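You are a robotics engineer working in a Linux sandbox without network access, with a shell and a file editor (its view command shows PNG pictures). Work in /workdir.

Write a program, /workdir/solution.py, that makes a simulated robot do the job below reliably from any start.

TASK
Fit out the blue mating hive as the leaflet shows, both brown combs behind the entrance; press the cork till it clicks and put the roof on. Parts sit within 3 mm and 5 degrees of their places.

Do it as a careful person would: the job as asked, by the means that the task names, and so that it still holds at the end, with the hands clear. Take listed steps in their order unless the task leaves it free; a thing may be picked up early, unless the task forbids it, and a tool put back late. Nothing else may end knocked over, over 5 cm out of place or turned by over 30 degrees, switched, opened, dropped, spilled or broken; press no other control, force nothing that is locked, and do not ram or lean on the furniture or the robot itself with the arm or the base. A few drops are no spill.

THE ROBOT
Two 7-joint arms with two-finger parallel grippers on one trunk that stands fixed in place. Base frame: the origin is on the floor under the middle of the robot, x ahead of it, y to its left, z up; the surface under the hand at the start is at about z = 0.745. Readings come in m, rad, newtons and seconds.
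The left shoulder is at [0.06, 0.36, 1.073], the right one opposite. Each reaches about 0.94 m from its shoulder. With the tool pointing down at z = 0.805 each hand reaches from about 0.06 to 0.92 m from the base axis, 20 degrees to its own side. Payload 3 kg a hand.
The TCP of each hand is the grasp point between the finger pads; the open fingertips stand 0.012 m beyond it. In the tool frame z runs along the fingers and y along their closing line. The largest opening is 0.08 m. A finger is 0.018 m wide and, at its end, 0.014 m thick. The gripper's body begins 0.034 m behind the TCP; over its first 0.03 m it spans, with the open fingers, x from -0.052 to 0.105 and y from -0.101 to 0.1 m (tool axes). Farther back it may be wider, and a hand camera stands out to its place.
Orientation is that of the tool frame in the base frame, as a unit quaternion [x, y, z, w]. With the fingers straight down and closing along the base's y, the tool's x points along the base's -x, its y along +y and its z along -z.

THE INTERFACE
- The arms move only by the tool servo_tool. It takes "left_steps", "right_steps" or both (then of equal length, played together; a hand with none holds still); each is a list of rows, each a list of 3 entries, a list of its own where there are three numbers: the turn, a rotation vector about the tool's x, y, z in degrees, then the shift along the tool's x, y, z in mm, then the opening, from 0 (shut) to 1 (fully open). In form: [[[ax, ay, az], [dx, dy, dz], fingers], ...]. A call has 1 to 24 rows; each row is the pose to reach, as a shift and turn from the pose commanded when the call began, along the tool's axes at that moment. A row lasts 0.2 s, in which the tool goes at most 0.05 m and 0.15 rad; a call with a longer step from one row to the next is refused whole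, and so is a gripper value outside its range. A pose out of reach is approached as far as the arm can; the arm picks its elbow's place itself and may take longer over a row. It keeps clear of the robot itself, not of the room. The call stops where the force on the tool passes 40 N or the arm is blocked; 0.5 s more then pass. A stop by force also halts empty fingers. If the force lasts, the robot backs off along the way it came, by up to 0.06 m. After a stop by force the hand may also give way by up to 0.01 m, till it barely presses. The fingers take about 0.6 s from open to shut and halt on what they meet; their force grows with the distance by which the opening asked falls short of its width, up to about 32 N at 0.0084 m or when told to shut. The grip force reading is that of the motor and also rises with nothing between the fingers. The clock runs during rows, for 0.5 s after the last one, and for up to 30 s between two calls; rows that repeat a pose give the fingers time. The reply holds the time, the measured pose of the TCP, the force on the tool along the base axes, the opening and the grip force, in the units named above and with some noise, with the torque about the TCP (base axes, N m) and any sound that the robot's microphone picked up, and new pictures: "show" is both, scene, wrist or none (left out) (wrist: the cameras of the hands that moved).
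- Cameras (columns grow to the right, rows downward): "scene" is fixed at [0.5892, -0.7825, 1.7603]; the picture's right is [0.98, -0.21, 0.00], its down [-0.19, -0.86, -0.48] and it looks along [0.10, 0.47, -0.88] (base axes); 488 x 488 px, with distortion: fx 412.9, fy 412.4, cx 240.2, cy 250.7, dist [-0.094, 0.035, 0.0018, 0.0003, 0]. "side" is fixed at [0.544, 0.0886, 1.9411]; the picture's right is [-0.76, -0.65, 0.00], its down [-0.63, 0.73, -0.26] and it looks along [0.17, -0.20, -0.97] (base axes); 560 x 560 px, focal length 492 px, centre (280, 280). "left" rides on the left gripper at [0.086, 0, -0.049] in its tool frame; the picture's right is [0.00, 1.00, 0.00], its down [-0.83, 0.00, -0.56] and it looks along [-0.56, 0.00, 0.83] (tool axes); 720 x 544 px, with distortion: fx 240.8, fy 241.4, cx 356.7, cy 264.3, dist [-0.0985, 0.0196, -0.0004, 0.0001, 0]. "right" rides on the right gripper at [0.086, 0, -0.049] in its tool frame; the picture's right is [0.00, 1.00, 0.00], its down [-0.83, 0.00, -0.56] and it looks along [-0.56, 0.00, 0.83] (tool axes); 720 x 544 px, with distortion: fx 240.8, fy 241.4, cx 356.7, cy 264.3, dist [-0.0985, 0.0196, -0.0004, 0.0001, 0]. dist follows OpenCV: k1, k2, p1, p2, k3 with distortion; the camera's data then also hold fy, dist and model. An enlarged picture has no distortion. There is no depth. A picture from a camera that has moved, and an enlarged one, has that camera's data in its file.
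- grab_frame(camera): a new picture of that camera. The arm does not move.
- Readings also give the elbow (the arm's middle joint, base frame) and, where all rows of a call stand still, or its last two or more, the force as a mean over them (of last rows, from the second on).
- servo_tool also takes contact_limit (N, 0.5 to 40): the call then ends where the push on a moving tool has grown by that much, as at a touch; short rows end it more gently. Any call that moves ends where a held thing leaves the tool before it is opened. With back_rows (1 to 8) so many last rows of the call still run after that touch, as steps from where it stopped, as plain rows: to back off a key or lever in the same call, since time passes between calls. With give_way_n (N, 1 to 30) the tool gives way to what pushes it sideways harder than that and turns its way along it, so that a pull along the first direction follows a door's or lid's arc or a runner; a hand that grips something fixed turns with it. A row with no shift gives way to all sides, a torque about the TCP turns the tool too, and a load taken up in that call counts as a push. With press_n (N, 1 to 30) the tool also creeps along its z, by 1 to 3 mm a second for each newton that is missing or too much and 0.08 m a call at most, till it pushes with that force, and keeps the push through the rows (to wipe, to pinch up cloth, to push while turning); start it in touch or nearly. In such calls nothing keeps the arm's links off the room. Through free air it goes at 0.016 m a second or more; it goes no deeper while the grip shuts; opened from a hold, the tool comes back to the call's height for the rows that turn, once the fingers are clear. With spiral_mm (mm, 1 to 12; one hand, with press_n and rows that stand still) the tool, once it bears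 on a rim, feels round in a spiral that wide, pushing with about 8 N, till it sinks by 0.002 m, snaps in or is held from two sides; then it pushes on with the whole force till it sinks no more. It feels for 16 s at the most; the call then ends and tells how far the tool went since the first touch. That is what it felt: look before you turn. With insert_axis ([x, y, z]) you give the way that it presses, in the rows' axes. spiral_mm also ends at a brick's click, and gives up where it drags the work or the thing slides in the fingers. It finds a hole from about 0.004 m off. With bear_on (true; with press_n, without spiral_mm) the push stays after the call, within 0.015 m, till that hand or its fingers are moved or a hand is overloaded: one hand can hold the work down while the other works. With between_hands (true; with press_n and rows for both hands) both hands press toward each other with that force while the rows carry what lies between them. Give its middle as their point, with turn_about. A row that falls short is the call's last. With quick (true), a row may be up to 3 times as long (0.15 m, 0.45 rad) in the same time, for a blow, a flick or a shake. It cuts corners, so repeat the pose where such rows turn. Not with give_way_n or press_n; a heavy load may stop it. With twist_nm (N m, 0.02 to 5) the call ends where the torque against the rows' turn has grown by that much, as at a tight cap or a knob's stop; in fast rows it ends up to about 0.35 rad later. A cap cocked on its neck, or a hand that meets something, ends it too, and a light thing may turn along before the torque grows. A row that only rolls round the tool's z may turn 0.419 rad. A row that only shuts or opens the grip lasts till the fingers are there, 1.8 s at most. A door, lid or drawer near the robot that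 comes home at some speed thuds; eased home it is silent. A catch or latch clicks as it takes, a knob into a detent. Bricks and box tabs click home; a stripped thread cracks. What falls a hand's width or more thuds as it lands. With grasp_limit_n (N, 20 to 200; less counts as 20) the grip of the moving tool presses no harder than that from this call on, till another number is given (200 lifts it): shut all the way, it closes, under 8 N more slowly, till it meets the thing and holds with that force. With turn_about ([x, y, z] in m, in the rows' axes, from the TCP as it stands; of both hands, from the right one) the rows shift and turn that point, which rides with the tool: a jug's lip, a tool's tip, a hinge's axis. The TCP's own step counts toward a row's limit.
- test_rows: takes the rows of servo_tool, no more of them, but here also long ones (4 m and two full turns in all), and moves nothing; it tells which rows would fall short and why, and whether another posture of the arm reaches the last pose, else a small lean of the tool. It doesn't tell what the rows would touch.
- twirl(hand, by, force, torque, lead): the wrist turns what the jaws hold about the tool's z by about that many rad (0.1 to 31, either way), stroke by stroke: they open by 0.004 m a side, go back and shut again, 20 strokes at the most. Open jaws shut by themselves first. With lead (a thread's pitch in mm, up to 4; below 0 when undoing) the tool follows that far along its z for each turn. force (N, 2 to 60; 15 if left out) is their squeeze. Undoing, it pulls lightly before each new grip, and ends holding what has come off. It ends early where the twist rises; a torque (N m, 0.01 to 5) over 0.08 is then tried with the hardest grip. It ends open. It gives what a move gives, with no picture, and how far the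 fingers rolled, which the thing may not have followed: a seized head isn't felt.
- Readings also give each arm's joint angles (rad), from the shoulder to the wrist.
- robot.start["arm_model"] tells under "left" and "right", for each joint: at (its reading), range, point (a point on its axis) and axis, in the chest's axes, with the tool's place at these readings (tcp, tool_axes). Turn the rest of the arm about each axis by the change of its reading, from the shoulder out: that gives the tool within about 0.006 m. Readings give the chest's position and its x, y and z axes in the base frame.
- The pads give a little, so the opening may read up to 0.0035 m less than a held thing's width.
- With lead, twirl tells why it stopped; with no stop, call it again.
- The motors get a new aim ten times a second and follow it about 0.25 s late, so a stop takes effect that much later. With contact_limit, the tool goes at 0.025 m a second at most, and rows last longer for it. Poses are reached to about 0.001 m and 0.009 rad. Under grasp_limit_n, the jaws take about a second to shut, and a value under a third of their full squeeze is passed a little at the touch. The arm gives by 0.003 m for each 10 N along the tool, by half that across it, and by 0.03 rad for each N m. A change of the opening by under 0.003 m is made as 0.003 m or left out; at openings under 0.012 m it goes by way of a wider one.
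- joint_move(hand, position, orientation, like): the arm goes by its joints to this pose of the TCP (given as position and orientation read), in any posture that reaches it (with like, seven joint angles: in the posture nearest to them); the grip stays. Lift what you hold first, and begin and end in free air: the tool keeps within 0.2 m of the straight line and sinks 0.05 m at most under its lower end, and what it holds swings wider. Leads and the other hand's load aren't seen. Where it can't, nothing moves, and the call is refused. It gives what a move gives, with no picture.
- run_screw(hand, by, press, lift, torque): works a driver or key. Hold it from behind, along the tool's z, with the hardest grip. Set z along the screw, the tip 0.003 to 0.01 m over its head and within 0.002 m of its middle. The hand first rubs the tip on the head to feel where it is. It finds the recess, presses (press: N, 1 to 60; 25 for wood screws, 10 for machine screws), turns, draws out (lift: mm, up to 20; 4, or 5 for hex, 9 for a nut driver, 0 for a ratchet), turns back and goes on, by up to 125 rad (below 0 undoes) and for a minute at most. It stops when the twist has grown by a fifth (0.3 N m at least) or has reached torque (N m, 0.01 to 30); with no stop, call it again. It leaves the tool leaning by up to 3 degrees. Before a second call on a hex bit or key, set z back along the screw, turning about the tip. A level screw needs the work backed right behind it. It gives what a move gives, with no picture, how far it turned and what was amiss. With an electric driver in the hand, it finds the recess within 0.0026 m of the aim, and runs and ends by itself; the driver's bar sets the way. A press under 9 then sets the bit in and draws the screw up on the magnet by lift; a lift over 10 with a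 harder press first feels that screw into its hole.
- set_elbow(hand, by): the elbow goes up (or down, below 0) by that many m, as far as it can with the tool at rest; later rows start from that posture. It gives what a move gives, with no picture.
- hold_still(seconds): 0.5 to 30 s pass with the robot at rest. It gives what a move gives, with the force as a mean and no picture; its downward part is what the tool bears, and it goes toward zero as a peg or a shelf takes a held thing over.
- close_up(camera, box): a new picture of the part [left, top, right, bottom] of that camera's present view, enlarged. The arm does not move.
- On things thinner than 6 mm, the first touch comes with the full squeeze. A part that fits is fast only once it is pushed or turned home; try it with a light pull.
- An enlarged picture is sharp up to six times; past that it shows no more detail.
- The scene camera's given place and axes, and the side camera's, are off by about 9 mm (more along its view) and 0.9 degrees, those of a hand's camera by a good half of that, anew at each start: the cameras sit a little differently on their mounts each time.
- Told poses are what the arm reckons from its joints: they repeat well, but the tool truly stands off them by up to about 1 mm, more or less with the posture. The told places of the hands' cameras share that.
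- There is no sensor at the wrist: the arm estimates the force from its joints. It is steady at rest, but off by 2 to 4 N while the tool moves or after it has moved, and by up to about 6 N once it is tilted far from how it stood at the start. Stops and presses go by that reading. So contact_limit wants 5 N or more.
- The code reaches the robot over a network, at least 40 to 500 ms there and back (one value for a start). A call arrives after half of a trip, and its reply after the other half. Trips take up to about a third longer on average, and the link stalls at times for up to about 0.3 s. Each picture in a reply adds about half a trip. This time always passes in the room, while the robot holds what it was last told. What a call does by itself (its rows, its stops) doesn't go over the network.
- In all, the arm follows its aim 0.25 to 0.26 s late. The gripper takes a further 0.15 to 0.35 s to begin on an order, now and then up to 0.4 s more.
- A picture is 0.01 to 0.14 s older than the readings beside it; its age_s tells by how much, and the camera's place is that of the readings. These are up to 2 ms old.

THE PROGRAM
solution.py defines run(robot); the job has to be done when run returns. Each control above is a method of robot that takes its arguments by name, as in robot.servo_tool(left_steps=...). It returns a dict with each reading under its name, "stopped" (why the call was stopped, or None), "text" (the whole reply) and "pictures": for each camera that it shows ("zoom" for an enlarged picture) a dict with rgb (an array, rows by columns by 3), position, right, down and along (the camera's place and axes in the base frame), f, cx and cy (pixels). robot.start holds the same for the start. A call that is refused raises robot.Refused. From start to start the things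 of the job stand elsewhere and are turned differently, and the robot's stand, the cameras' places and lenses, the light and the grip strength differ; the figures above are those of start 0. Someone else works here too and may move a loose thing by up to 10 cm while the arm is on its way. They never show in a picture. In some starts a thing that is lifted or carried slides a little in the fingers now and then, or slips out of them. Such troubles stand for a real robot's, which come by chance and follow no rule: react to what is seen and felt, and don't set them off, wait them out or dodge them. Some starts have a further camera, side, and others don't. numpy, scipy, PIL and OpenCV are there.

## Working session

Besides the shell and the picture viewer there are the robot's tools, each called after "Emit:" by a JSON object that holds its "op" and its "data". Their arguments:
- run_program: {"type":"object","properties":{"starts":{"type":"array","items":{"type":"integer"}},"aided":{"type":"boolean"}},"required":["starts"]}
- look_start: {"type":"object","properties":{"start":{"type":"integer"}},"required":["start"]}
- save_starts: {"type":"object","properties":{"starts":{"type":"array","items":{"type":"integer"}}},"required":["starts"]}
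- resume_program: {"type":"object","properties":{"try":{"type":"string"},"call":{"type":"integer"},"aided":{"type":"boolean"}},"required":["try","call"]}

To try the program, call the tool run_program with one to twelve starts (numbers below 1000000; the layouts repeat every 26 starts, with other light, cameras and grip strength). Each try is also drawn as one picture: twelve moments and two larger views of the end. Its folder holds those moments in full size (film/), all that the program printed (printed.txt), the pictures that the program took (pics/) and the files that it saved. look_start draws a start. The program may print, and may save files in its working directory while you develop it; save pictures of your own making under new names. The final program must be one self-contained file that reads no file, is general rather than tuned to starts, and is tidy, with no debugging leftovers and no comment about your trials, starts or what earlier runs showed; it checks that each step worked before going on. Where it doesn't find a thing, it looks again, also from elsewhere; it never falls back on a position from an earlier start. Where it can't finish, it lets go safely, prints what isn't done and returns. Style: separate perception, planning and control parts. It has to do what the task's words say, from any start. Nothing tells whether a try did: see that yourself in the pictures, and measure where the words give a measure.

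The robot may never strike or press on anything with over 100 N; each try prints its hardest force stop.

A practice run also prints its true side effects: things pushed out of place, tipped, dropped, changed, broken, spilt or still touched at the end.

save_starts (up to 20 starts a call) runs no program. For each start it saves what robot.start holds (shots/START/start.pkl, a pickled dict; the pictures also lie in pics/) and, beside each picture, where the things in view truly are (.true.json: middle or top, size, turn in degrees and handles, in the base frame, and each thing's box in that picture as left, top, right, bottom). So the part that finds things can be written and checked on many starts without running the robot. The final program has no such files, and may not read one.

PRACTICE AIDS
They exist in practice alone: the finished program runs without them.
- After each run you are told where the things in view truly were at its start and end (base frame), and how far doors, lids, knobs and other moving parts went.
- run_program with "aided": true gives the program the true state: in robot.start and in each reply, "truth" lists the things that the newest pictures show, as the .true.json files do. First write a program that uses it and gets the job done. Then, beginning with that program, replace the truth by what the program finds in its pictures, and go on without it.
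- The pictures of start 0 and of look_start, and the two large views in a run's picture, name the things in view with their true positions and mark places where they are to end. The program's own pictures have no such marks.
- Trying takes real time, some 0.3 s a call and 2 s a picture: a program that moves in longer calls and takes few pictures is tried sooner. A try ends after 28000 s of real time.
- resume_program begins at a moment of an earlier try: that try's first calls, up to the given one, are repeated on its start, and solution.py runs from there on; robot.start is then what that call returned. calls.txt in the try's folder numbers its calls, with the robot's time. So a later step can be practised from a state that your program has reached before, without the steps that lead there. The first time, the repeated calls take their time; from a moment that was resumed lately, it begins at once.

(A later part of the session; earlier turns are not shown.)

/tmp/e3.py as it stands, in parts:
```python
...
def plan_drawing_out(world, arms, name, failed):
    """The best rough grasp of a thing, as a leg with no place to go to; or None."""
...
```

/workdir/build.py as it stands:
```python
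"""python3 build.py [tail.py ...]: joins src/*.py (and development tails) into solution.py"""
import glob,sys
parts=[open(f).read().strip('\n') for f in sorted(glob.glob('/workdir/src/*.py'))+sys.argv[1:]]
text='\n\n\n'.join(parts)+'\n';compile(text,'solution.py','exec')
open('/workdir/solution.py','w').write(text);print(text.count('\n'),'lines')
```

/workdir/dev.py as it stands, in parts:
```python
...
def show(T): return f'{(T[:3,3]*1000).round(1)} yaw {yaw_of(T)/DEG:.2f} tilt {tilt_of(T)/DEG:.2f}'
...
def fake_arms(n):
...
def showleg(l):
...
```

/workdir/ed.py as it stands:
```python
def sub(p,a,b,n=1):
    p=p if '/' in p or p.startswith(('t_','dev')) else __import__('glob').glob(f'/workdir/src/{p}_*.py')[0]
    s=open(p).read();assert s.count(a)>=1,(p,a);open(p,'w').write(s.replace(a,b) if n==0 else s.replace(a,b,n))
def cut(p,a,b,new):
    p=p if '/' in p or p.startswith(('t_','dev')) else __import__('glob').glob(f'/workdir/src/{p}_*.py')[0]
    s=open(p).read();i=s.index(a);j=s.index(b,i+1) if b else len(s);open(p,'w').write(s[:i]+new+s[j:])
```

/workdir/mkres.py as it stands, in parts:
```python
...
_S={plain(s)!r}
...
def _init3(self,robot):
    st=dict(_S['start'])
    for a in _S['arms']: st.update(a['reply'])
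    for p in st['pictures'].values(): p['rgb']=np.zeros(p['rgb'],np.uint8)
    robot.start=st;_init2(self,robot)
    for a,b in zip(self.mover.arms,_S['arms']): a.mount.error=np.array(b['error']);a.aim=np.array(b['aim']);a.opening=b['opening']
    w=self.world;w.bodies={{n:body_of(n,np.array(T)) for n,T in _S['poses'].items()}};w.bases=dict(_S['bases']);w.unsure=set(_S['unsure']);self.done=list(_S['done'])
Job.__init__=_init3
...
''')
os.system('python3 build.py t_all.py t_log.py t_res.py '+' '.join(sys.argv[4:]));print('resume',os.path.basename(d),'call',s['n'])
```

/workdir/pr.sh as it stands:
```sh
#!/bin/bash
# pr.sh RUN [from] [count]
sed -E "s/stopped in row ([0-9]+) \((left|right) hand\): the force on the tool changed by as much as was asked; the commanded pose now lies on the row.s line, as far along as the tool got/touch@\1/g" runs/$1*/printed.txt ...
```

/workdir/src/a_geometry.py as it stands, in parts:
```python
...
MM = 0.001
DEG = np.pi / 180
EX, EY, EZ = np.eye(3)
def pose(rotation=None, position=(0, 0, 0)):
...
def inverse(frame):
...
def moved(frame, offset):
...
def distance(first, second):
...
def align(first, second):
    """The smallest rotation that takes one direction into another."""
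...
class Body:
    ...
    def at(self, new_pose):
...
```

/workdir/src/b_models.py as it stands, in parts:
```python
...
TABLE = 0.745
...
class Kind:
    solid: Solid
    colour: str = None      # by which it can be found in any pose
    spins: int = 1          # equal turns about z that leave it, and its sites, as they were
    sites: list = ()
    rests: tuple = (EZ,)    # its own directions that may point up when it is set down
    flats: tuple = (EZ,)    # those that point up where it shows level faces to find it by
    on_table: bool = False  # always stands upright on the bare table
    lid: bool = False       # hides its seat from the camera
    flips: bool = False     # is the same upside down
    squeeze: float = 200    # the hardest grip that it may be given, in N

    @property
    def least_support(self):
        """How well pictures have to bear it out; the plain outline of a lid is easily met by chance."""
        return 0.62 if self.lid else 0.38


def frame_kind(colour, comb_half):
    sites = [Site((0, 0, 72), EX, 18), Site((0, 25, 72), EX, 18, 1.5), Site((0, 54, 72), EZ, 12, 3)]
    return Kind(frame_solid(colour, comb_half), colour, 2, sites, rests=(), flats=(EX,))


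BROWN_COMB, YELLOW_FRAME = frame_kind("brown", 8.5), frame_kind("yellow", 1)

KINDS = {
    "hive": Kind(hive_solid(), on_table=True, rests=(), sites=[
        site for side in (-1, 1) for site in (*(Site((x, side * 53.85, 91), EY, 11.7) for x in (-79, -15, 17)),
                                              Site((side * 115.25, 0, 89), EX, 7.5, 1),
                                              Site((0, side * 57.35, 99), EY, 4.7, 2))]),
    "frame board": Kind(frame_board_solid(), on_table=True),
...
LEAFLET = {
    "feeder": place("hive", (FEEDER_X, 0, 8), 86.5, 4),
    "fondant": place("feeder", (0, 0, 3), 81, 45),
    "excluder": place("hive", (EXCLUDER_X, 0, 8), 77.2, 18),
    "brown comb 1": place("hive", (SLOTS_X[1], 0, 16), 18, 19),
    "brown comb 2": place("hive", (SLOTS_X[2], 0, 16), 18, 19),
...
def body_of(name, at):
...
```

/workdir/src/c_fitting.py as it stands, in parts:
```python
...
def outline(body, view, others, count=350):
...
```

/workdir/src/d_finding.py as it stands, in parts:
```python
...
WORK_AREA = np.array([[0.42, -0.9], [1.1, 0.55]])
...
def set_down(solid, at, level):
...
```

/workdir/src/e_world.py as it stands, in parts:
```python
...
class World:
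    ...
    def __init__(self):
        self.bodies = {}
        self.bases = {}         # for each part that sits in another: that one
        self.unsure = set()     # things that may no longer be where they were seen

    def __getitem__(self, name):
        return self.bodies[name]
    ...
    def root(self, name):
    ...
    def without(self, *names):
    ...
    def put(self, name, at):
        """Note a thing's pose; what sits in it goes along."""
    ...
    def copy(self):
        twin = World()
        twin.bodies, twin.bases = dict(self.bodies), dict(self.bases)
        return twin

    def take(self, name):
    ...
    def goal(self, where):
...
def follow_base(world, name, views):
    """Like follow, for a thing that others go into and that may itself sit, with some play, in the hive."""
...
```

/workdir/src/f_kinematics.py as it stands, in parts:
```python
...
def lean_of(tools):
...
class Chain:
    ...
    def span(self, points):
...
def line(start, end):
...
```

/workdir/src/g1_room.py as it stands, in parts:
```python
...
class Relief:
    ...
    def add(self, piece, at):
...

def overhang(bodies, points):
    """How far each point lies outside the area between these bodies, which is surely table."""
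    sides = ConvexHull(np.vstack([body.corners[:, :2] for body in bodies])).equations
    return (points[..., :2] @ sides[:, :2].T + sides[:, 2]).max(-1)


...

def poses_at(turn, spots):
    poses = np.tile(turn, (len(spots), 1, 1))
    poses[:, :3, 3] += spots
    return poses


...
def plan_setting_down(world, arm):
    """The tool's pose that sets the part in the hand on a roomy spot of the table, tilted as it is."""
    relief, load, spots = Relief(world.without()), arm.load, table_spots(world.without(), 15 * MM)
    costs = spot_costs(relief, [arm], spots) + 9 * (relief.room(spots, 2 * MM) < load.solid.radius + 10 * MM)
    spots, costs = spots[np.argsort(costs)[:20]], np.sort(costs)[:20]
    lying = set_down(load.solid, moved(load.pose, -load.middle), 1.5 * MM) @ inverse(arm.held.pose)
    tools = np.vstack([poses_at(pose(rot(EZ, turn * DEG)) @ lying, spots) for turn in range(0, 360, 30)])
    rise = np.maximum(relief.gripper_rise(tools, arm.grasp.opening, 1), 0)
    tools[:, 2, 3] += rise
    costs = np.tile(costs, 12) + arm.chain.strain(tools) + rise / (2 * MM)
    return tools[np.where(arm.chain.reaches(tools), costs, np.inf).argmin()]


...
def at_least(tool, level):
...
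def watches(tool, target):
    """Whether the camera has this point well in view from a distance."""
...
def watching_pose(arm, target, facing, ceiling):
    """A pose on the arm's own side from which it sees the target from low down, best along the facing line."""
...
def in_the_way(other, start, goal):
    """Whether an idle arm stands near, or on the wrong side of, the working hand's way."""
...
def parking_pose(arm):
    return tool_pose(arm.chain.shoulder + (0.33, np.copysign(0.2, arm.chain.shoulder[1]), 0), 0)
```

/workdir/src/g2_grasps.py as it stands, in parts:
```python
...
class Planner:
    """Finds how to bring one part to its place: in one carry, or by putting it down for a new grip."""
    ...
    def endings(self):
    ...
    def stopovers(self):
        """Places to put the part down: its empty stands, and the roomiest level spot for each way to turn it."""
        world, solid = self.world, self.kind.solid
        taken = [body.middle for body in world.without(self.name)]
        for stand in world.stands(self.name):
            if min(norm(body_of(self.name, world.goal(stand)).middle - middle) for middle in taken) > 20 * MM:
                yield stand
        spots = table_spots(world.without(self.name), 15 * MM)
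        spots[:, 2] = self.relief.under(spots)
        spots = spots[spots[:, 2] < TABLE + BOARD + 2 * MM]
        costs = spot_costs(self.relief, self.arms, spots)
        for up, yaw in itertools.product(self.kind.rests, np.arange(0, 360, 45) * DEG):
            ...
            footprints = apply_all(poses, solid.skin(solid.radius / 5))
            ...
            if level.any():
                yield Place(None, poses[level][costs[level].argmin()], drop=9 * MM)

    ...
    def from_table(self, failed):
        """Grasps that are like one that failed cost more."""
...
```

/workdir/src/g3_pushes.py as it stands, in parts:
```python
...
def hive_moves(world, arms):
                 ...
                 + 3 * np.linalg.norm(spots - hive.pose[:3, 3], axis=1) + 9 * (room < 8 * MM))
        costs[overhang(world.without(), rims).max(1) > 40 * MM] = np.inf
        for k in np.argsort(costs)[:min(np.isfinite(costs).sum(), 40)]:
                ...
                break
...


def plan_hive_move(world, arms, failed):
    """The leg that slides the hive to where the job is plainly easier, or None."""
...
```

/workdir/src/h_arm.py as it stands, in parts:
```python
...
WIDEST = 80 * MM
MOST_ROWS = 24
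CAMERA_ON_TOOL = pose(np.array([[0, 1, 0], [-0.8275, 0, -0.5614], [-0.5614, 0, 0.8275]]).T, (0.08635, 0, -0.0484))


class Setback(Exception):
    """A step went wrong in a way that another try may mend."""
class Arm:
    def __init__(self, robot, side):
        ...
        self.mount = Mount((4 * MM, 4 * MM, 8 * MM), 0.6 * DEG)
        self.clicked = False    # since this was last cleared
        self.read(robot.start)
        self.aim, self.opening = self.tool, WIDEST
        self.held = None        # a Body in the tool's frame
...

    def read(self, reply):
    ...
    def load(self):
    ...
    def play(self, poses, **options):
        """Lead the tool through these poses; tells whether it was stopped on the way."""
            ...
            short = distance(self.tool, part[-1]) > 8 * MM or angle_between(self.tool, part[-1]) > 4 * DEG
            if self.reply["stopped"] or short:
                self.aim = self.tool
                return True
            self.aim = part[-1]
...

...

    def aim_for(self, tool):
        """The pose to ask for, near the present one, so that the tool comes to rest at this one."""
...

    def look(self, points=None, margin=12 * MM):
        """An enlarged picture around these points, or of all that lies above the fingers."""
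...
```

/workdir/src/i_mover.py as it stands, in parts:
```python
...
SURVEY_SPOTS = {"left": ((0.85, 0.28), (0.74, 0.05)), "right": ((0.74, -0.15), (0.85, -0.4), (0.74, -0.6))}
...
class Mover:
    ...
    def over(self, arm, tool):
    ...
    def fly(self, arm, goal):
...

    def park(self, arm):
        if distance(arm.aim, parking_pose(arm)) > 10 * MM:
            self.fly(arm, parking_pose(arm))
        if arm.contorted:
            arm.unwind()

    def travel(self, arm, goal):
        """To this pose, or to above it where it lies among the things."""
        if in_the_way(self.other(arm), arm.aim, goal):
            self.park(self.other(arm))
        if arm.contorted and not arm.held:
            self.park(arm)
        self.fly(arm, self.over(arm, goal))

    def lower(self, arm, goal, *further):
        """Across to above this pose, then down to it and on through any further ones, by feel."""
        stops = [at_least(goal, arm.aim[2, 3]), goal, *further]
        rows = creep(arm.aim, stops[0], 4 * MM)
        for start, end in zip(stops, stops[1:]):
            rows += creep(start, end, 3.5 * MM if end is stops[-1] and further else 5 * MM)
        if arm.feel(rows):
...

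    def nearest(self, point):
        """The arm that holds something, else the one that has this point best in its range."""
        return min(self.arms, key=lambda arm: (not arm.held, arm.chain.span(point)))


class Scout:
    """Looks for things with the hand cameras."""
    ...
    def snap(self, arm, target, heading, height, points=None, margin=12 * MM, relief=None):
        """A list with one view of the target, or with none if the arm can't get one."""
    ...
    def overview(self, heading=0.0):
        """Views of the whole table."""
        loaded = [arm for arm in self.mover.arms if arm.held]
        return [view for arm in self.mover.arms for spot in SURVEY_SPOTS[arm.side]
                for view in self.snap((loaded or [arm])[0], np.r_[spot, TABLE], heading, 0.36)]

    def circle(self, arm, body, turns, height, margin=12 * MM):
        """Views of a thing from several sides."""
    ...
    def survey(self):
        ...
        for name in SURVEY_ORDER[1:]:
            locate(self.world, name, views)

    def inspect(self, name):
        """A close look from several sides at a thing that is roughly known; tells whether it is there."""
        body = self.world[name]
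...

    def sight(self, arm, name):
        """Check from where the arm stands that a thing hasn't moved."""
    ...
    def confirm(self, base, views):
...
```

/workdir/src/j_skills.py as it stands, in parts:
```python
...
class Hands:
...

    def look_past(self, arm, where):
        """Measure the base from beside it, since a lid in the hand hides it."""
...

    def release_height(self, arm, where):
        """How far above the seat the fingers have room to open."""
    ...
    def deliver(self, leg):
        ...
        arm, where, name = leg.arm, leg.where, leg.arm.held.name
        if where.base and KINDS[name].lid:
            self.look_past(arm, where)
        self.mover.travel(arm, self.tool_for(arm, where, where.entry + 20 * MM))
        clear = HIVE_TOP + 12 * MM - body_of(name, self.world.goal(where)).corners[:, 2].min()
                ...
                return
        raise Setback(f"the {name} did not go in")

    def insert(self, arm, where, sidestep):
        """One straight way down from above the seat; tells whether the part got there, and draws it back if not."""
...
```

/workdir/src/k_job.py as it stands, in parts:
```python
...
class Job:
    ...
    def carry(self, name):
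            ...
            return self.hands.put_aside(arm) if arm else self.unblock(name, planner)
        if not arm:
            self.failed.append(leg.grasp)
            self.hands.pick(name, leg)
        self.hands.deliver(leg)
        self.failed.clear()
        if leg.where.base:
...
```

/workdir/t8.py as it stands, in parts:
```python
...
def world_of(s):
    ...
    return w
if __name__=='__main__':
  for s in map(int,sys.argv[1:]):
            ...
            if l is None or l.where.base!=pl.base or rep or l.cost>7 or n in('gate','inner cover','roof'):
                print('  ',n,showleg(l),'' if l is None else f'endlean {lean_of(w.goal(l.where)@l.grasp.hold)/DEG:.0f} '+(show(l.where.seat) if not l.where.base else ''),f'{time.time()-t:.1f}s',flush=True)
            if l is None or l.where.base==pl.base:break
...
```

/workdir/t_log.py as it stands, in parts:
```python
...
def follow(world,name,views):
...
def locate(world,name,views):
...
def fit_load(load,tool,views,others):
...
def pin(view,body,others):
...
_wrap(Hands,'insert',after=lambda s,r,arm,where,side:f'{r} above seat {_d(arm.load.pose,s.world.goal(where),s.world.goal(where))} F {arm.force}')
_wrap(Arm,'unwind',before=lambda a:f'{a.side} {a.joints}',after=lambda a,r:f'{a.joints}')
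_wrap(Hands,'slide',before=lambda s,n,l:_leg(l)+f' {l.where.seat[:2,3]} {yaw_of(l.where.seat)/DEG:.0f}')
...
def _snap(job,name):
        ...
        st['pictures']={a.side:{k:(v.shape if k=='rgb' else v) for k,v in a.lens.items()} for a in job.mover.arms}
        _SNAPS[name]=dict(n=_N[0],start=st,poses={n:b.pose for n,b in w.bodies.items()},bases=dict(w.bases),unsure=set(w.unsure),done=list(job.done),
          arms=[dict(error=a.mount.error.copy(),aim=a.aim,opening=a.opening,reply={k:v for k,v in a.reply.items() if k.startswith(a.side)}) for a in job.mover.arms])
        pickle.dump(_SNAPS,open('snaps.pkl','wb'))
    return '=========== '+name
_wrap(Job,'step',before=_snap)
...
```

Emit:
{"op": "resume_program", "data": {"try": "013_start12", "call": 72, "aided": true}}

```text
start 12: the program ran to its end; ended at 227 s after 0 calls; force stops 0; side effects: none; picture: runs/014_start12/film.png
truly, at the start (base frame, m): mating hive body middle [0.698, -0.155, 0.795], turned -91.0 degrees; yellow foundation frame middle [0.833, -0.424, 0.804], turned -88.0 degrees; brown comb frame middle [0.838, -0.553, 0.804], turned -88.0 degrees; brown comb frame middle [0.832, -0.381, 0.804], turned -88.0 degrees; yellow foundation frame middle [0.835, -0.467, 0.804], turned -88.0 degrees; yellow foundation frame middle [0.837, -0.51, 0.804], turned -88.0 degrees; queen excluder middle [0.83, -0.328, 0.799], turned -88.0 degrees; hive feeder middle [0.701, -0.548, 0.799], turned -88.0 degrees; bee fondant middle [0.698, -0.468, 0.79], turned -88.0 degrees; entrance gate middle [0.649, -0.367, 0.782], turned -88.0 degrees; inner cover middle [0.709, 0.182, 0.767], turned 79.0 degrees; queen cell holder middle [0.722, -0.392, 0.784], turned -88.0 degrees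; hive roof middle [0.925, 0.226, 0.788], turned 100.0 degrees; feed hole cork middle [0.72, -0.337, 0.794], turned -88.0 degrees
truly, at the end (base frame, m): mating hive body middle [0.664, -0.119, 0.795], turned -91.0 degrees; yellow foundation frame middle [0.833, -0.424, 0.804], turned -88.0 degrees; brown comb frame middle [0.838, -0.553, 0.804], turned -88.0 degrees; brown comb frame middle [0.832, -0.381, 0.804], turned -88.0 degrees; yellow foundation frame middle [0.835, -0.467, 0.804], turned -88.0 degrees; yellow foundation frame middle [0.837, -0.51, 0.804], turned -88.0 degrees; queen excluder middle [0.83, -0.328, 0.799], turned -88.0 degrees; hive feeder middle [0.701, -0.548, 0.799], turned -88.0 degrees; bee fondant middle [0.698, -0.468, 0.79], turned -88.0 degrees; entrance gate middle [0.649, -0.367, 0.782], turned -88.0 degrees; inner cover middle [0.677, -0.12, 0.849], turned -91.0 degrees; queen cell holder middle [0.678, -0.074, 0.838], turned -28.0 degrees; hive roof middle [0.925, 0.226, 0.788], turned 100.0 degrees; feed hole cork middle [0.72, -0.337, 0.794], turned -88.0 degrees; frame board middle [0.769, -0.446, 0.79], turned -88.0 degrees; hive roof board middle [0.849, 0.238, 0.751], turned -77.0 degrees
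Traceback (most recent call last):
  File "solution.py", line 2596, in run
    try:_run(_Spy(robot))
        ~~~~^^^^^^^^^^^^^
  File "solution.py", line 2461, in run
    job = Job(robot)
  File "solution.py", line 2607, in _init3
    robot.start=st;_init2(self,robot)
                   ~~~~~~^^^^^^^^^^^^
  File "solution.py", line 2592, in _init2
    def _init2(self,robot):_init(self,robot);_JOB[0]=self
                           ~~~~~^^^^^^^^^^^^
  File "solution.py", line 2320, in __init__
    self.mover = Mover(robot, self.world)
                 ~~~~~^^^^^^^^^^^^^^^^^^^
  File "solution.py", line 1979, in __init__
    self.arms = [Arm(robot, side) for side in ("left", "right")]
                 ~~~^^^^^^^^^^^^^
  File "solution.py", line 1853, in __init__
    self.read(robot.start)
    ~~~~~~~~~^^^^^^^^^^^^^
  File "solution.py", line 1864, in read
    self.clicked |= "snap" in reply["text"] or "click" in reply["text"]
                              ~~~~~^^^^^^^^
KeyError: 'text'

[72 264s] end
```

```bash
cd /workdir; sed -i "s/st=dict(_S\['start'\])/st=dict(_S['start'],text='')/" mkres.py; python3 mkres.py 013 cork
cat > t12.py <<'EOF'
"""offline planning of the awkward parts, with the hive at a given good place"""
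from t8 import *
def simulate(w,arms,n,pl):
    for rep in range(5):
        t=time.time();P=Planner(w,arms,n,pl);l=P.from_table([])
        if l is None:
            if not np.isfinite(P.endings.min()): print('  ',n,'NO ENDING');return
            l=plan_drawing_out(w,arms,n,[])
            if l is None: print('  ',n,'STUCK',f'{time.time()-t:.1f}s',flush=True);return
            a=l.arm;a.held=body_of(n,inverse(l.grasp.hold));a.grasp=l.grasp;a.tool=l.start@l.grasp.hold;w.take(n)
            tool=plan_setting_down(w,a);w.put(n,tool@a.held.pose);a.held=None
            print('  ',n,'DRAW',showleg(replace(l,where=pl)),'->',show(w[n].pose),f'{time.time()-t:.1f}s',flush=True);continue
        print('  ',n,showleg(l),f'endlean {lean_of(w.goal(l.where)@l.grasp.hold)/DEG:.0f} '+(show(l.where.seat) if not l.where.base else ''),f'{time.time()-t:.1f}s',flush=True)
        if l.where.base==pl.base:return
        w.put(n,w.goal(l.where))
        if l.where.base: w.bases[n]=l.where.base
if __name__=='__main__':
  for s in map(int,sys.argv[1:]):
    w=world_of(s);arms=fake_arms(s);f=f'v/hm{s}.pkl'
    if not os.path.exists(f):
        l=plan_hive_move(w,arms,[]);pickle.dump(l.where.seat if l else w['hive'].pose,open(f,'wb'))
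    w.put('hive',pickle.load(open(f,'rb')));print('==',s,show(w['hive'].pose))
    for n,pl in LEAFLET.items():
        if n in('gate','cell holder','feeder','fondant','cork') and n in w.bodies and n not in w.bases: simulate(w,arms,n,pl)
        w.put(n,w.goal(pl));w.bases[n]=pl.base
EOF
(python3 t12.py 0 2 5 8 9 > v/a.txt 2>&1; python3 t12.py 1 3 4 7 10 > v/b.txt 2>&1) > /dev/null 2>&1 &
```

```text
2614 lines
resume 013_start12 call 72
```

Emit:
{"op": "resume_program", "data": {"try": "013_start12", "call": 72, "aided": true}}

```text
start 12: the program ran to its end; ended at 358 s after 50 calls; force stops 0; side effects: hive roof is still touched; picture: runs/015_start12/film.png
truly, at the start (base frame, m): mating hive body middle [0.698, -0.155, 0.795], turned -91.0 degrees; yellow foundation frame middle [0.833, -0.424, 0.804], turned -88.0 degrees; brown comb frame middle [0.838, -0.553, 0.804], turned -88.0 degrees; brown comb frame middle [0.832, -0.381, 0.804], turned -88.0 degrees; yellow foundation frame middle [0.835, -0.467, 0.804], turned -88.0 degrees; yellow foundation frame middle [0.837, -0.51, 0.804], turned -88.0 degrees; queen excluder middle [0.83, -0.328, 0.799], turned -88.0 degrees; hive feeder middle [0.701, -0.548, 0.799], turned -88.0 degrees; bee fondant middle [0.698, -0.468, 0.79], turned -88.0 degrees; entrance gate middle [0.649, -0.367, 0.782], turned -88.0 degrees; inner cover middle [0.709, 0.182, 0.767], turned 79.0 degrees; queen cell holder middle [0.722, -0.392, 0.784], turned -88.0 degrees; hive roof middle [0.925, 0.226, 0.788], turned 100.0 degrees; feed hole cork middle [0.72, -0.337, 0.794], turned -88.0 degrees
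truly, at the end (base frame, m): mating hive body middle [0.664, -0.119, 0.795], turned -91.0 degrees; yellow foundation frame middle [0.833, -0.424, 0.804], turned -88.0 degrees; brown comb frame middle [0.838, -0.553, 0.804], turned -88.0 degrees; brown comb frame middle [0.832, -0.381, 0.804], turned -88.0 degrees; yellow foundation frame middle [0.835, -0.467, 0.804], turned -88.0 degrees; yellow foundation frame middle [0.837, -0.51, 0.804], turned -88.0 degrees; queen excluder middle [0.83, -0.328, 0.799], turned -88.0 degrees; hive feeder middle [0.701, -0.548, 0.799], turned -88.0 degrees; bee fondant middle [0.698, -0.468, 0.79], turned -88.0 degrees; entrance gate middle [0.649, -0.367, 0.782], turned -88.0 degrees; inner cover middle [0.676, -0.121, 0.849], turned -91.0 degrees; queen cell holder middle [0.678, -0.074, 0.838], turned -28.0 degrees; hive roof middle [0.574, -0.116, 0.946], turned 90.0 degrees; feed hole cork middle [0.674, -0.206, 0.847], turned -147.0 degrees; frame board middle [0.769, -0.446, 0.79], turned -88.0 degrees
.7
[92 72s] press -> [False, True]
[92 72s] step =========== roof
[92 73s] from_table -> NONE
[92 73s] drag roof
[94 77s] follow roof True 0.87/431 [-0.9  0.9 -0.3] [ 0.5 -0.2  0.1]  true[-0.2 -0.9 -0.1] tilt 1/0
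[96 85s]    reply stopped in row 10 (left hand): the force on the tool changed by as much as was asked; the commanded pose now lies on the row's line, as far along as the tool got stopped in row 10 (left hand): the force on the tool changed by as much as was asked; the commanded pose now lies on the row's line, as far along as the tool got F [1.8 0.3 0.5] z 816.5
[107 124s] locate roof 0.86  [829. 241. 788.] yaw 102  true[ 0.1 -0.9 -0.2] tilt 0/0
[107 125s] from_table -> l c=4.6 w=16 tcp=[-1, 0, 58] lean=15 hd=-78 to hive lean=15 hd=-91
[110 134s] follow roof True 0.82/314 [ 0.4  0.2 -0.4] [-0.2 -0.1  0.1]  true[-0.3 -0.7 -0.6] tilt 0/0
[112 143s] grip -> width 16.1 F [-0.3 -0.9  0.3]
[114 154s] unwind right [-2.58  0.91  2.21  2.52 -0.71  1.34  0.06]
[115 163s] unwind -> [-0.81 -0.52  0.25  2.57  0.14  1.08 -0.66]
[117 173s] follow hive False 0.00/0 [ 0.  -0.  -0.7] [-0.1 -0.2 -0. ]  true[-1.8 -0.7  0. ] tilt 0/0
roof: the hive is not where it was
[118 179s]    reply None left hand out of reach, approached as far as the arm can: row 4 (row 4: joint 1 at its end (1 is at the shoulder); short by 0.024 m and 0.052 rad) F [-0.3 -1.3 -2.2] z 972.3
roof: the left arm did not get there: out of reach
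[119 181s]    reply None left hand out of reach, approached as far as the arm can: row 1 (row 1: joint 1 at its end (1 is at the shoulder); short by 0.011 m and 0.035 rad) F [-0.3 -1.4 -2.2] z 972.3
roof: the left arm did not get there: out of reach
[120 183s]    reply None left hand out of reach, approached as far as the arm can: row 1 (row 1: joint 1 at its end (1 is at the shoulder); short by 0.011 m and 0.035 rad) F [-0.2 -1.4 -2.1] z 972.3
roof: the left arm did not get there: out of reach
[120 183s] put_aside roof
[121 186s]    reply None left hand out of reach, approached as far as the arm can: row 1 (row 1: joint 1 at its end (1 is at the shoulder); short by 0.009 m and 0.0 rad) F [-0.6 -1.4 -2.6] z 972.7
Stopped: the left arm did not get there: out of reach
[121 186s] put_aside roof
[122 188s]    reply None left hand out of reach, approached as far as the arm can: row 1 (row 1: joint 1 at its end (1 is at the shoulder); short by 0.01 m and 0.0 rad) F [-0.4 -1.7 -3.5] z 972.3
the left arm did not get there: out of reach
Not done: roof
[122 188s] end
```

```bash
cd /workdir; ./pr.sh 015 1 100 175; cat v/a.txt v/b.txt
```

```text
[72 1s] step =========== cork
[72 1s] from_table -> r c=0.8 w=30 tcp=[0, 0, 27] lean=1 hd=120 to inner cover lean=1 hd=60
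[74 6s] follow cork True 0.88/576 [ 0.6 -0.7  0.8] [-0.9  0.3  0.5]  true[-0.5 -0.8  0.5] tilt 1/0
[76 14s] grip -> width 28.6 F [1.2 1.1 0.3]
[80 32s] follow hive True 0.72/366 [ 0.1 -1.4  0.5] [-0.1  0.   0.4]  true[-2.3 -1.3  0.6] tilt 0/0
[81 34s] pin 0.59 [-3.9  1.1  0.4] [ 0.2   0.31 -0.13]
[81 35s] load cork 0.87/662 [0.3 0.4 0.7] [-0.3  0.6  0. ]  true[-1.1 -0.8 -0.4] tilt 1/1
[83 46s] insert -> True above seat [-0.2 -0.3  0.3] [ 0.1 -0.   0.2] F [0.2 0.1 1.6]
[86 54s] follow hive True 0.82/448 [-0.4  0.4  0.8] [ 0.2  0.2 -0.1]  true[-2.1 -1.   1.3] tilt 0/0
[86 54s] SEAT cork 0.82/468 off 0.8mm 1.7deg [-0.4  0.6  0. ] [-0.  -0.   0.7]  true[-1.2 -0.7  0. ] tilt 1/0
[88 58s] follow hive True 0.85/753 [ 0.1  0.2 -0.6] [ 0.  -0.2 -0.2]  true[-1.9 -0.9  0.7] tilt 0/0
[90 63s]    reply touch@7 touch@7 F [ 0.9 -0.6  1.6] z 872.9
[91 69s]    reply None heard: snap F [-5.3 -3.7 20.3] z 871.7
[92 72s] press -> [False, True]
[92 72s] step =========== roof
[92 73s] from_table -> NONE
[92 73s] drag roof
[94 77s] follow roof True 0.87/431 [-0.9  0.9 -0.3] [ 0.5 -0.2  0.1]  true[-0.2 -0.9 -0.1] tilt 1/0
[96 85s]    reply touch@10 touch@10 F [1.8 0.3 0.5] z 816.5
[107 124s] locate roof 0.86  [829. 241. 788.] yaw 102  true[ 0.1 -0.9 -0.2] tilt 0/0
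[107 125s] from_table -> l c=4.6 w=16 tcp=[-1, 0, 58] lean=15 hd=-78 to hive lean=15 hd=-91
[110 134s] follow roof True 0.82/314 [ 0.4  0.2 -0.4] [-0.2 -0.1  0.1]  true[-0.3 -0.7 -0.6] tilt 0/0
[112 143s] grip -> width 16.1 F [-0.3 -0.9  0.3]
[114 154s] unwind right [-2.58  0.91  2.21  2.52 -0.71  1.34  0.06]
[115 163s] unwind -> [-0.81 -0.52  0.25  2.57  0.14  1.08 -0.66]
[117 173s] follow hive False 0.00/0 [ 0.  -0.  -0.7] [-0.1 -0.2 -0. ]  true[-1.8 -0.7  0. ] tilt 0/0
roof: the hive is not where it was
[118 179s]    reply None left hand out of reach, approached as far as the arm can: row 4 (row 4: joint 1 at its end (1 is at the shoulder); short by 0.024 m and 0.052 rad) F [
roof: the left arm did not get there: out of reach
[119 181s]    reply None left hand out of reach, approached as far as the arm can: row 1 (row 1: joint 1 at its end (1 is at the shoulder); short by 0.011 m and 0.035 rad) F [
roof: the left arm did not get there: out of reach
[120 183s]    reply None left hand out of reach, approached as far as the arm can: row 1 (row 1: joint 1 at its end (1 is at the shoulder); short by 0.011 m and 0.035 rad) F [
roof: the left arm did not get there: out of reach
[120 183s] put_aside roof
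[121 186s]    reply None left hand out of reach, approached as far as the arm can: row 1 (row 1: joint 1 at its end (1 is at the shoulder); short by 0.009 m and 0.0 rad) F [-0
Stopped: the left arm did not get there: out of reach
[121 186s] put_aside roof
[122 188s]    reply None left hand out of reach, approached as far as the arm can: row 1 (row 1: joint 1 at its end (1 is at the shoulder); short by 0.01 m and 0.0 rad) F [-0.
the left arm did not get there: out of reach
Not done: roof
[122 188s] end
== 0 [707.2 -47.2 745. ] yaw 115.61 tilt 0.00
   fondant r c=6.3 w=36 tcp=[0, 0, 63] lean=1 hd=-3 -> feeder endlean 0  0.7s
   gate DRAW r c=2.1 w=44 tcp=[0, 8, 12] lean=0 hd=93 -> hive -> [ 632.1 -203.9  749.7] yaw -36.06 tilt 64.93 4.4s
   gate r c=14.5 w=40 tcp=[0, 4, 49] lean=35 hd=53 -> frame board endlean 30  1.6s
   gate r c=5.8 w=16 tcp=[0, -12, 50] lean=0 hd=3 -> hive endlean 0  0.2s
   cell holder r c=0.3 w=13 tcp=[0, 0, 46] lean=2 hd=45 -> inner cover endlean 0  3.1s
== 2 [ 660. -150.  745.] yaw -6.72 tilt 0.00
   feeder r c=0.0 w=3 tcp=[24, 0, 78] lean=0 hd=-1 -> hive endlean 0  0.4s
   fondant r c=6.3 w=36 tcp=[0, 0, 63] lean=3 hd=-1 -> feeder endlean 0  0.3s
   gate DRAW r c=0.1 w=54 tcp=[-3, 2, 26] lean=0 hd=-1 -> hive -> [ 544.9 -305.1  764.1] yaw 108.98 tilt 88.90 3.3s
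   gate DRAW r c=0.1 w=54 tcp=[-3, 2, 26] lean=0 hd=59 -> hive -> [ 544.9 -305.1  764.1] yaw 108.98 tilt 88.90 3.3s
   gate DRAW r c=0.1 w=54 tcp=[-3, 2, 26] lean=0 hd=59 -> hive -> [ 544.9 -305.1  764.1] yaw 108.98 tilt 88.90 3.3s
   gate DRAW r c=0.1 w=54 tcp=[-3, 2, 26] lean=0 hd=59 -> hive -> [ 544.9 -305.1  764.1] yaw 108.98 tilt 88.90 3.2s
   gate DRAW r c=0.1 w=54 tcp=[-3, 2, 26] lean=0 hd=59 -> hive -> [ 544.9 -305.1  764.1] yaw 108.98 tilt 88.90 3.2s
   cell holder r c=0.3 w=13 tcp=[0, 0, 46] lean=2 hd=15 -> inner cover endlean 0  2.3s
== 5 [ 615. -120.  745.] yaw 72.25 tilt 0.00
   feeder r c=0.2 w=3 tcp=[24, 0, 78] lean=0 hd=5 -> hive endlean 0  0.4s
   fondant r c=6.5 w=36 tcp=[0, 0, 63] lean=2 hd=5 -> feeder endlean 0  0.4s
   gate DRAW r c=0.6 w=56 tcp=[-5, 0, 26] lean=12 hd=5 -> hive -> [ 768.8 -218.   758.3] yaw 75.06 tilt 79.58 3.9s
   gate DRAW r c=0.1 w=43 tcp=[2, -3, 50] lean=12 hd=5 -> hive -> [ 760.8 -259.2  758.3] yaw 135.06 tilt 79.58 3.0s
   gate DRAW r c=0.0 w=41 tcp=[0, -6, 50] lean=0 hd=50 -> hive -> [ 787.  -266.2  758.3] yaw -164.94 tilt 79.58 3.0s
   gate r c=20.8 w=40 tcp=[0, 1, 42] lean=20 hd=-75 -> None endlean 5 [589.2  40.8 746.8] yaw -135.00 tilt 65.00 1.9s
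   gate r c=11.9 w=40 tcp=[0, 3, 46] lean=35 hd=135 -> frame board endlean 30  1.7s
== 8 [660. -75. 745.] yaw 86.98 tilt 0.00
   feeder r c=0.2 w=3 tcp=[24, 0, 78] lean=1 hd=94 -> hive endlean 0  0.4s
   fondant r c=6.4 w=36 tcp=[0, 0, 63] lean=1 hd=24 -> feeder endlean 0  0.4s
   gate DRAW r c=0.6 w=56 tcp=[4, -4, 26] lean=0 hd=-1 -> hive -> [ 636.6 -271.6  756.9] yaw -127.74 tilt 77.58 3.3s
   gate DRAW r c=0.9 w=56 tcp=[6, -3, 26] lean=0 hd=59 -> hive -> [ 636.6 -271.6  756.9] yaw -127.74 tilt 77.58 4.6s
   gate DRAW r c=0.9 w=56 tcp=[6, -3, 26] lean=0 hd=59 -> hive -> [ 636.6 -271.6  756.9] yaw -127.74 tilt 77.58 4.4s
   gate DRAW r c=0.9 w=56 tcp=[6, -3, 26] lean=0 hd=59 -> hive -> [ 636.6 -271.6  756.9] yaw -127.74 tilt 77.58 4.4s
   gate DRAW r c=0.9 w=56 tcp=[6, -3, 26] lean=0 hd=59 -> hive -> [ 636.6 -271.6  756.9] yaw -127.74 tilt 77.58 4.5s
   cell holder STUCK 13.8s
5 HIVE (0.76,-0.14,72):43 (0.60,-0.10,92):27 (0.62,-0.12,72):26 (0.65,-0.12,52):27 (0.66,-0.04,2):26 (0.66,-0.09,27):26 (0.65,-0.12,117):29 r c=0.0 w=12 tcp=[17, 54, 92] lean=0 hd=72 -> None [ 615. -120.  745.] yaw 72.25 tilt 0.00 56s
   gate NONE  0.2s
   inner cover l c=0.5 w=14 tcp=[1, 0, 19] lean=10 hd=-88 -> hive endlean 0  0.1s
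   roof l c=3.1 w=16 tcp=[-1, 0, 58] lean=15 hd=1 -> hive endlean 15  0.2s
8 HIVE (0.82,-0.11,107):175 (0.66,-0.07,87):42 (0.71,-0.06,107):44 (0.71,-0.06,62):44 (0.72,-0.07,127):77 (0.72,-0.04,177):42 (0.74,-0.04,152):78 r c=0.4 w=12 tcp=[-15, 54, 92] lean=0 hd=107 -> None [660. -75. 745.] yaw 86.98 tilt 0.00 32s
   gate NONE  0.2s
   inner cover l c=0.6 w=14 tcp=[1, 0, 19] lean=1 hd=-105 -> hive endlean 0  0.1s
   cell holder NONE  0.2s
   roof l c=4.4 w=16 tcp=[-1, 0, 58] lean=15 hd=-90 -> hive endlean 15  0.2s
9 HIVE (0.75,-0.12,-5):34 (0.68,-0.04,-5):28 (0.68,-0.06,-25):27 (0.68,-0.06,15):28 (0.66,-0.09,-50):27 (0.68,-0.09,40):28 (0.65,-0.10,-75):28 r c=0.2 w=12 tcp=[17, -54, 92] lean=0 hd=-5 -> None [675. -45. 745.] yaw -4.58 tilt 0.00 42s
   fondant r c=7.1 w=36 tcp=[0, -1, 63] lean=15 hd=3 -> feeder endlean 15  0.3s
   gate NONE  0.1s
   inner cover l c=1.0 w=14 tcp=[1, 0, 19] lean=2 hd=-116 -> hive endlean 0  0.1s
   roof l c=4.3 w=16 tcp=[-1, 0, 58] lean=16 hd=-87 -> hive endlean 15  0.2s
```

```bash
cd /workdir; ls runs/015_start12/*.jpg; python3 tools_mont.py v/m.png 3 500 runs/015_start12/o117* runs/013_start12/o048_fhive.jpg runs/013_start12/o051_hinnercover.jpg runs/015_start12/o110* runs/015_start12/o086_scork.jpg runs/015_start12/film/$(ls runs/015_start12/film | tail -1)
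```

```text
runs/015_start12/o074_fcork.jpg
runs/015_start12/o080_fhive.jpg
runs/015_start12/o080_hcork.jpg
runs/015_start12/o081_hcork.jpg
runs/015_start12/o086_fhive.jpg
runs/015_start12/o086_scork.jpg
runs/015_start12/o088_fhive.jpg
runs/015_start12/o094_froof.jpg
runs/015_start12/o104_lroof.jpg
runs/015_start12/o107_lroof.jpg
runs/015_start12/o110_froof.jpg
runs/015_start12/o117_fhive.jpg
```

View /workdir/v/m.png

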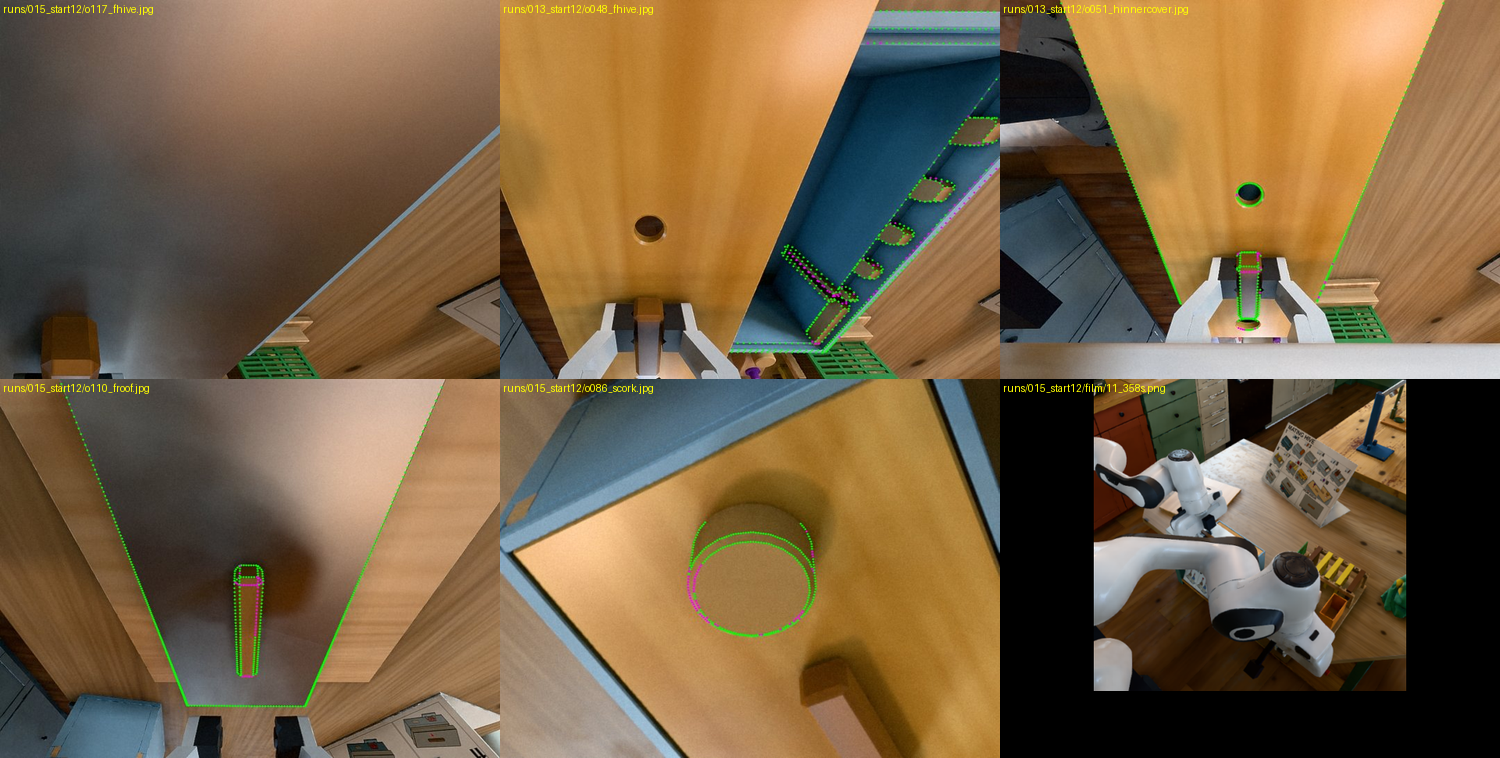

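```bash
cd /workdir; cat v/b.txt | cut -c1-170; cat > /tmp/e4.py <<'EOF'
import sys; sys.path.insert(0,'/workdir')
from ed import *
# table area
sub('e','''        self.unsure = set()     # things that may no longer be where they were seen
''','''        self.unsure = set()     # things that may no longer be where they were seen
        self.table = None       # the sides of an area that is surely table top
''')
sub('e','''        twin.bodies, twin.bases = dict(self.bodies), dict(self.bases)
        return twin
''','''        twin.bodies, twin.bases, twin.table = dict(self.bodies), dict(self.bases), self.table
        return twin

    def mark_table(self):
        """Take the area between the things, as they stand now, for table top."""
        points = [body.corners if KINDS[name].on_table else body.middle for name, body in self.bodies.items()]
        self.table = ConvexHull(np.vstack(points)[:, :2]).equations

    def overhang(self, points):
        """How far each point lies outside the known table top."""
        return (points[..., :2] @ self.table[:, :2].T + self.table[:, 2]).max(-1)

    def table_spots(self):
        grid = np.array(list(itertools.product(*map(np.arange, *WORK_AREA, [15 * MM] * 2), [TABLE])))
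        return grid[self.overhang(grid) < -10 * MM]
''')
cut('g1','def overhang','def poses_at','')
sub('g1','table_spots(world.without(), 15 * MM)','world.table_spots()')
sub('g2','table_spots(world.without(self.name), 15 * MM)','world.table_spots()')
sub('g3','table_spots(world.without(), 15 * MM)','world.table_spots()')
sub('g3','overhang(world.without(), rims)','world.overhang(rims)')
sub('g2','drop=9 * MM','drop=13 * MM')
sub('g1','''arm.chain.shoulder + (0.33, np.copysign(0.2, arm.chain.shoulder[1]), 0), 0)''','''arm.chain.shoulder + (0.56, np.copysign(0.26, arm.chain.shoulder[1]), 0.04), 0)''')
# arm
cut('h','    @property\n    def contorted','    def aim_for','''    @property
    def contorted(self):
        """Whether the arm has run against a joint's end, or has its shoulder turned back to front so that it may."""
        return self.wound_up or (abs(self.joints[0]) > 1.7 and self.joints[1] < 0)

    def unwind(self, tool):
        """Go by the joints to the plainest posture that has the tool at this pose."""
        try:
            self.read(self.robot.joint_move(hand=self.side, position=tool[:3, 3].tolist(), like=PLAIN_POSTURE,
                                            orientation=Rotation.from_matrix(tool[:3, :3]).as_quat().tolist()))
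        except self.robot.Refused:
            return
        self.aim, self.wound_up = self.tool if self.reply["stopped"] else tool, False

''')
sub('h','''MOST_ROWS = 24
''','''MOST_ROWS = 24
PLAIN_POSTURE = [0, 0.6, 0, 1.7, 0, 1.1, 0]
''')
sub('h','''        self.clicked = False    # since this was last cleared
''','''        self.clicked = False    # since this was last cleared
        self.wound_up = False
''')
sub('h','''            if self.reply["stopped"] or short:
''','''            if self.reply["stopped"] or short:
                self.wound_up |= "at its end" in self.reply["text"]
''')
sub('h','''    @property
    def parts(self):''','''    @property
    def blind(self):
        return self.held is not None and KINDS[self.held.name].lid

    @property
    def parts(self):''')
cut('i','    def park(','    def lower(','''    def straighten(self, arm):
        """Bring a contorted arm, high over everything, into a plain posture; tells whether it was contorted."""
        if not arm.contorted:
            return False
        swing = 2 * arm.held.solid.radius if arm.held else 0
        arm.play(line(arm.aim, at_least(arm.aim, self.world.ceiling + max(swing + 0.06, 0.18))))
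        self.park(self.other(arm), False)
        arm.unwind(at_least(parking_pose(arm), arm.aim[2, 3]))
        return True

    def park(self, arm, straighten=True):
        if not (straighten and self.straighten(arm)) and distance(arm.aim, parking_pose(arm)) > 10 * MM:
            self.fly(arm, parking_pose(arm))

    def travel(self, arm, goal):
        """To this pose, or to above it where it lies among the things."""
        self.straighten(arm)
        for again in (False, True):
            if not again or (not arm.held and self.straighten(arm)):
                if in_the_way(self.other(arm), arm.aim, goal):
                    self.park(self.other(arm))
                self.fly(arm, self.over(arm, goal))

''')
cut('i','    def straighten(','    def lower(','''    def park(self, arm):
        if arm.contorted:
            swing = 2 * arm.held.solid.radius if arm.held else 0
            arm.play(line(arm.aim, at_least(arm.aim, self.world.ceiling + max(swing + 0.06, 0.18))))
            arm.unwind(at_least(parking_pose(arm), arm.aim[2, 3]))
        if distance(arm.aim, parking_pose(arm)) > 10 * MM:
            self.fly(arm, parking_pose(arm))

    def travel(self, arm, goal):
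        """To this pose, or to above it where it lies among the things."""
        for _ in range(2):
            if in_the_way(self.other(arm), arm.aim, goal):
                self.park(self.other(arm))
            if arm.contorted:
                self.park(arm)
            self.fly(arm, self.over(arm, goal))
            if arm.held or not arm.contorted:
                break

''')
cut('i','    def nearest(','class Scout','''    def nearest(self, point):
        """The arm to look at a point with."""
        return min(self.arms, key=lambda arm: (arm.blind, arm.chain.span(point)))


''')
cut('i','        loaded = [arm','    def circle(','''        return [view for arm in self.mover.arms for spot in SURVEY_SPOTS[arm.side]
                for view in self.snap(self.mover.other(arm) if arm.blind else arm, np.r_[spot, TABLE], heading, 0.36)]

''')
sub('i','''            locate(self.world, name, views)

    def inspect''','''            locate(self.world, name, views)
        self.world.mark_table()

    def inspect''')
cut('i','    def sight(',None,'''    def confirm(self, name, views):
        if not follow_base(self.world, name, views):
            self.lose(self.world.root(name))

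    def lose(self, *names):
        self.world.unsure.update(names)
        raise Setback(f"the {names[0]} is not where it was")

    def measure(self, arm, name):
        """Make a thing's pose exact, as this arm reckons it."""
        self.confirm(name, self.circle(arm, self.world[name], (-35, 35), 0.17))

    def sight(self, arm, name):
        """Check from where the arm stands that a thing hasn't moved."""
        view = arm.look(self.world[name].corners, 30 * MM)
        hidden = outline(self.world[name], view, self.world.without(name)).worth.sum() < 40
        if not hidden and not follow(self.world, name, [view]):
            self.lose(name, self.world.root(name))

    def side_view(self, arm, root):
        """A list with a view, by the idle arm, of the part in this arm's hand and the thing below it; or with none."""
        other, load = self.mover.other(arm), arm.load
        if not watches(other.aim, load.middle):
            tool = watching_pose(other, load.middle, arm.tool[:3, 1], self.world.ceiling)
            if tool is None:
                return []
            self.mover.fly(other, tool)
        view = other.look(np.vstack([load.corners, self.world[root].corners]), 5 * MM)
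        view.robot_parts += arm.parts
        if pin(view, self.world[root], self.world.without()):
            return [view]
        return self.lose(root) if arm.blind else []

    def take_aim(self, arm, where):
        """Measure where the base stands and how the part, now above its seat, sits in the fingers."""
        world, load = self.world, arm.load
        views = [arm.look(np.vstack([load.corners, load.at(world.goal(where)).corners]), 20 * MM)]
        if where.base:
            if not arm.blind:
                self.confirm(where.base, views)
            views += self.side_view(arm, world.root(where.base))
        load = fit_load(arm.load, arm.tool, views, world.without()).body
        arm.held = load.at(inverse(arm.tool) @ load.pose)
''')
cut('j','    def look_past(','    def release_height','')
sub('j','''        if where.base and KINDS[name].lid:
            self.look_past(arm, where)
''','')
sub('j','''        raise Setback(f"the {name} did not go in")
''','''        if where.base:
            self.world.unsure.add(self.world.root(where.base))
        raise Setback(f"the {name} did not go in")
''')
sub('k','''        if not arm:
            self.failed.append(leg.grasp)
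''','''        if not arm:
            if KINDS[name].lid:
                self.scout.measure(leg.arm, "hive")
            self.failed.append(leg.grasp)
''')
sub('t_log.py',"before=lambda a:f'{a.side} {a.joints}',after=lambda a,r:f'{a.joints}'","before=lambda a,t:f'{a.side} {a.joints}',after=lambda a,r,t:f'{a.joints}'")
sub('t_log.py',"return '=========== '+name","return '=========== '+name+' '+' '.join(str(a.joints[:3].round(1)) for a in job.mover.arms)")
sub('t_log.py',"unsure=set(w.unsure),","unsure=set(w.unsure),table=w.table,")
sub('/workdir/mkres.py',"self.done=list(_S['done'])","self.done=list(_S['done']);w.mark_table()\n    if 'table' in _S: w.table=np.array(_S['table'])")
sub('/workdir/t8.py',"    return w\n","    w.mark_table();return w\n")
sub('/workdir/t12.py',"a.held=None\n","a.held=None;settle(w,n)\n")
sub('/workdir/t12.py',"def simulate(","""def settle(w,n):
    T=w[n].pose
    if n=='gate' and T[2,1]>0.8: w.put(n,set_down(w[n].solid,pose(align(T[:3,:3]@KINDS[n].rests[1],EZ)@T[:3,:3],T[:3,3]),TABLE))
def simulate(""")
EOF
python3 /tmp/e4.py; sed -i 's/_wrap(Job,.step.,before=_snap)/_wrap(Job,"step",before=_snap)/' t_log.py; rm v/hm*.pkl; python3 mkres.py 015 roof
(python3 t12.py 2 5 8 9 7 1 3 0 > v/a.txt 2>&1) > /dev/null 2>&1 &
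```

```text
== 1 [ 701.5 -224.3  745. ] yaw -14.14 tilt 0.01
   feeder r c=0.0 w=3 tcp=[24, 0, 78] lean=1 hd=-14 -> hive endlean 0  0.4s
   fondant r c=6.4 w=36 tcp=[0, 0, 63] lean=8 hd=-1 -> feeder endlean 0  0.5s
   cell holder r c=3.8 w=13 tcp=[0, -5, 47] lean=36 hd=18 -> inner cover endlean 37  0.4s
2628 lines
resume 015_start12 call 92
```

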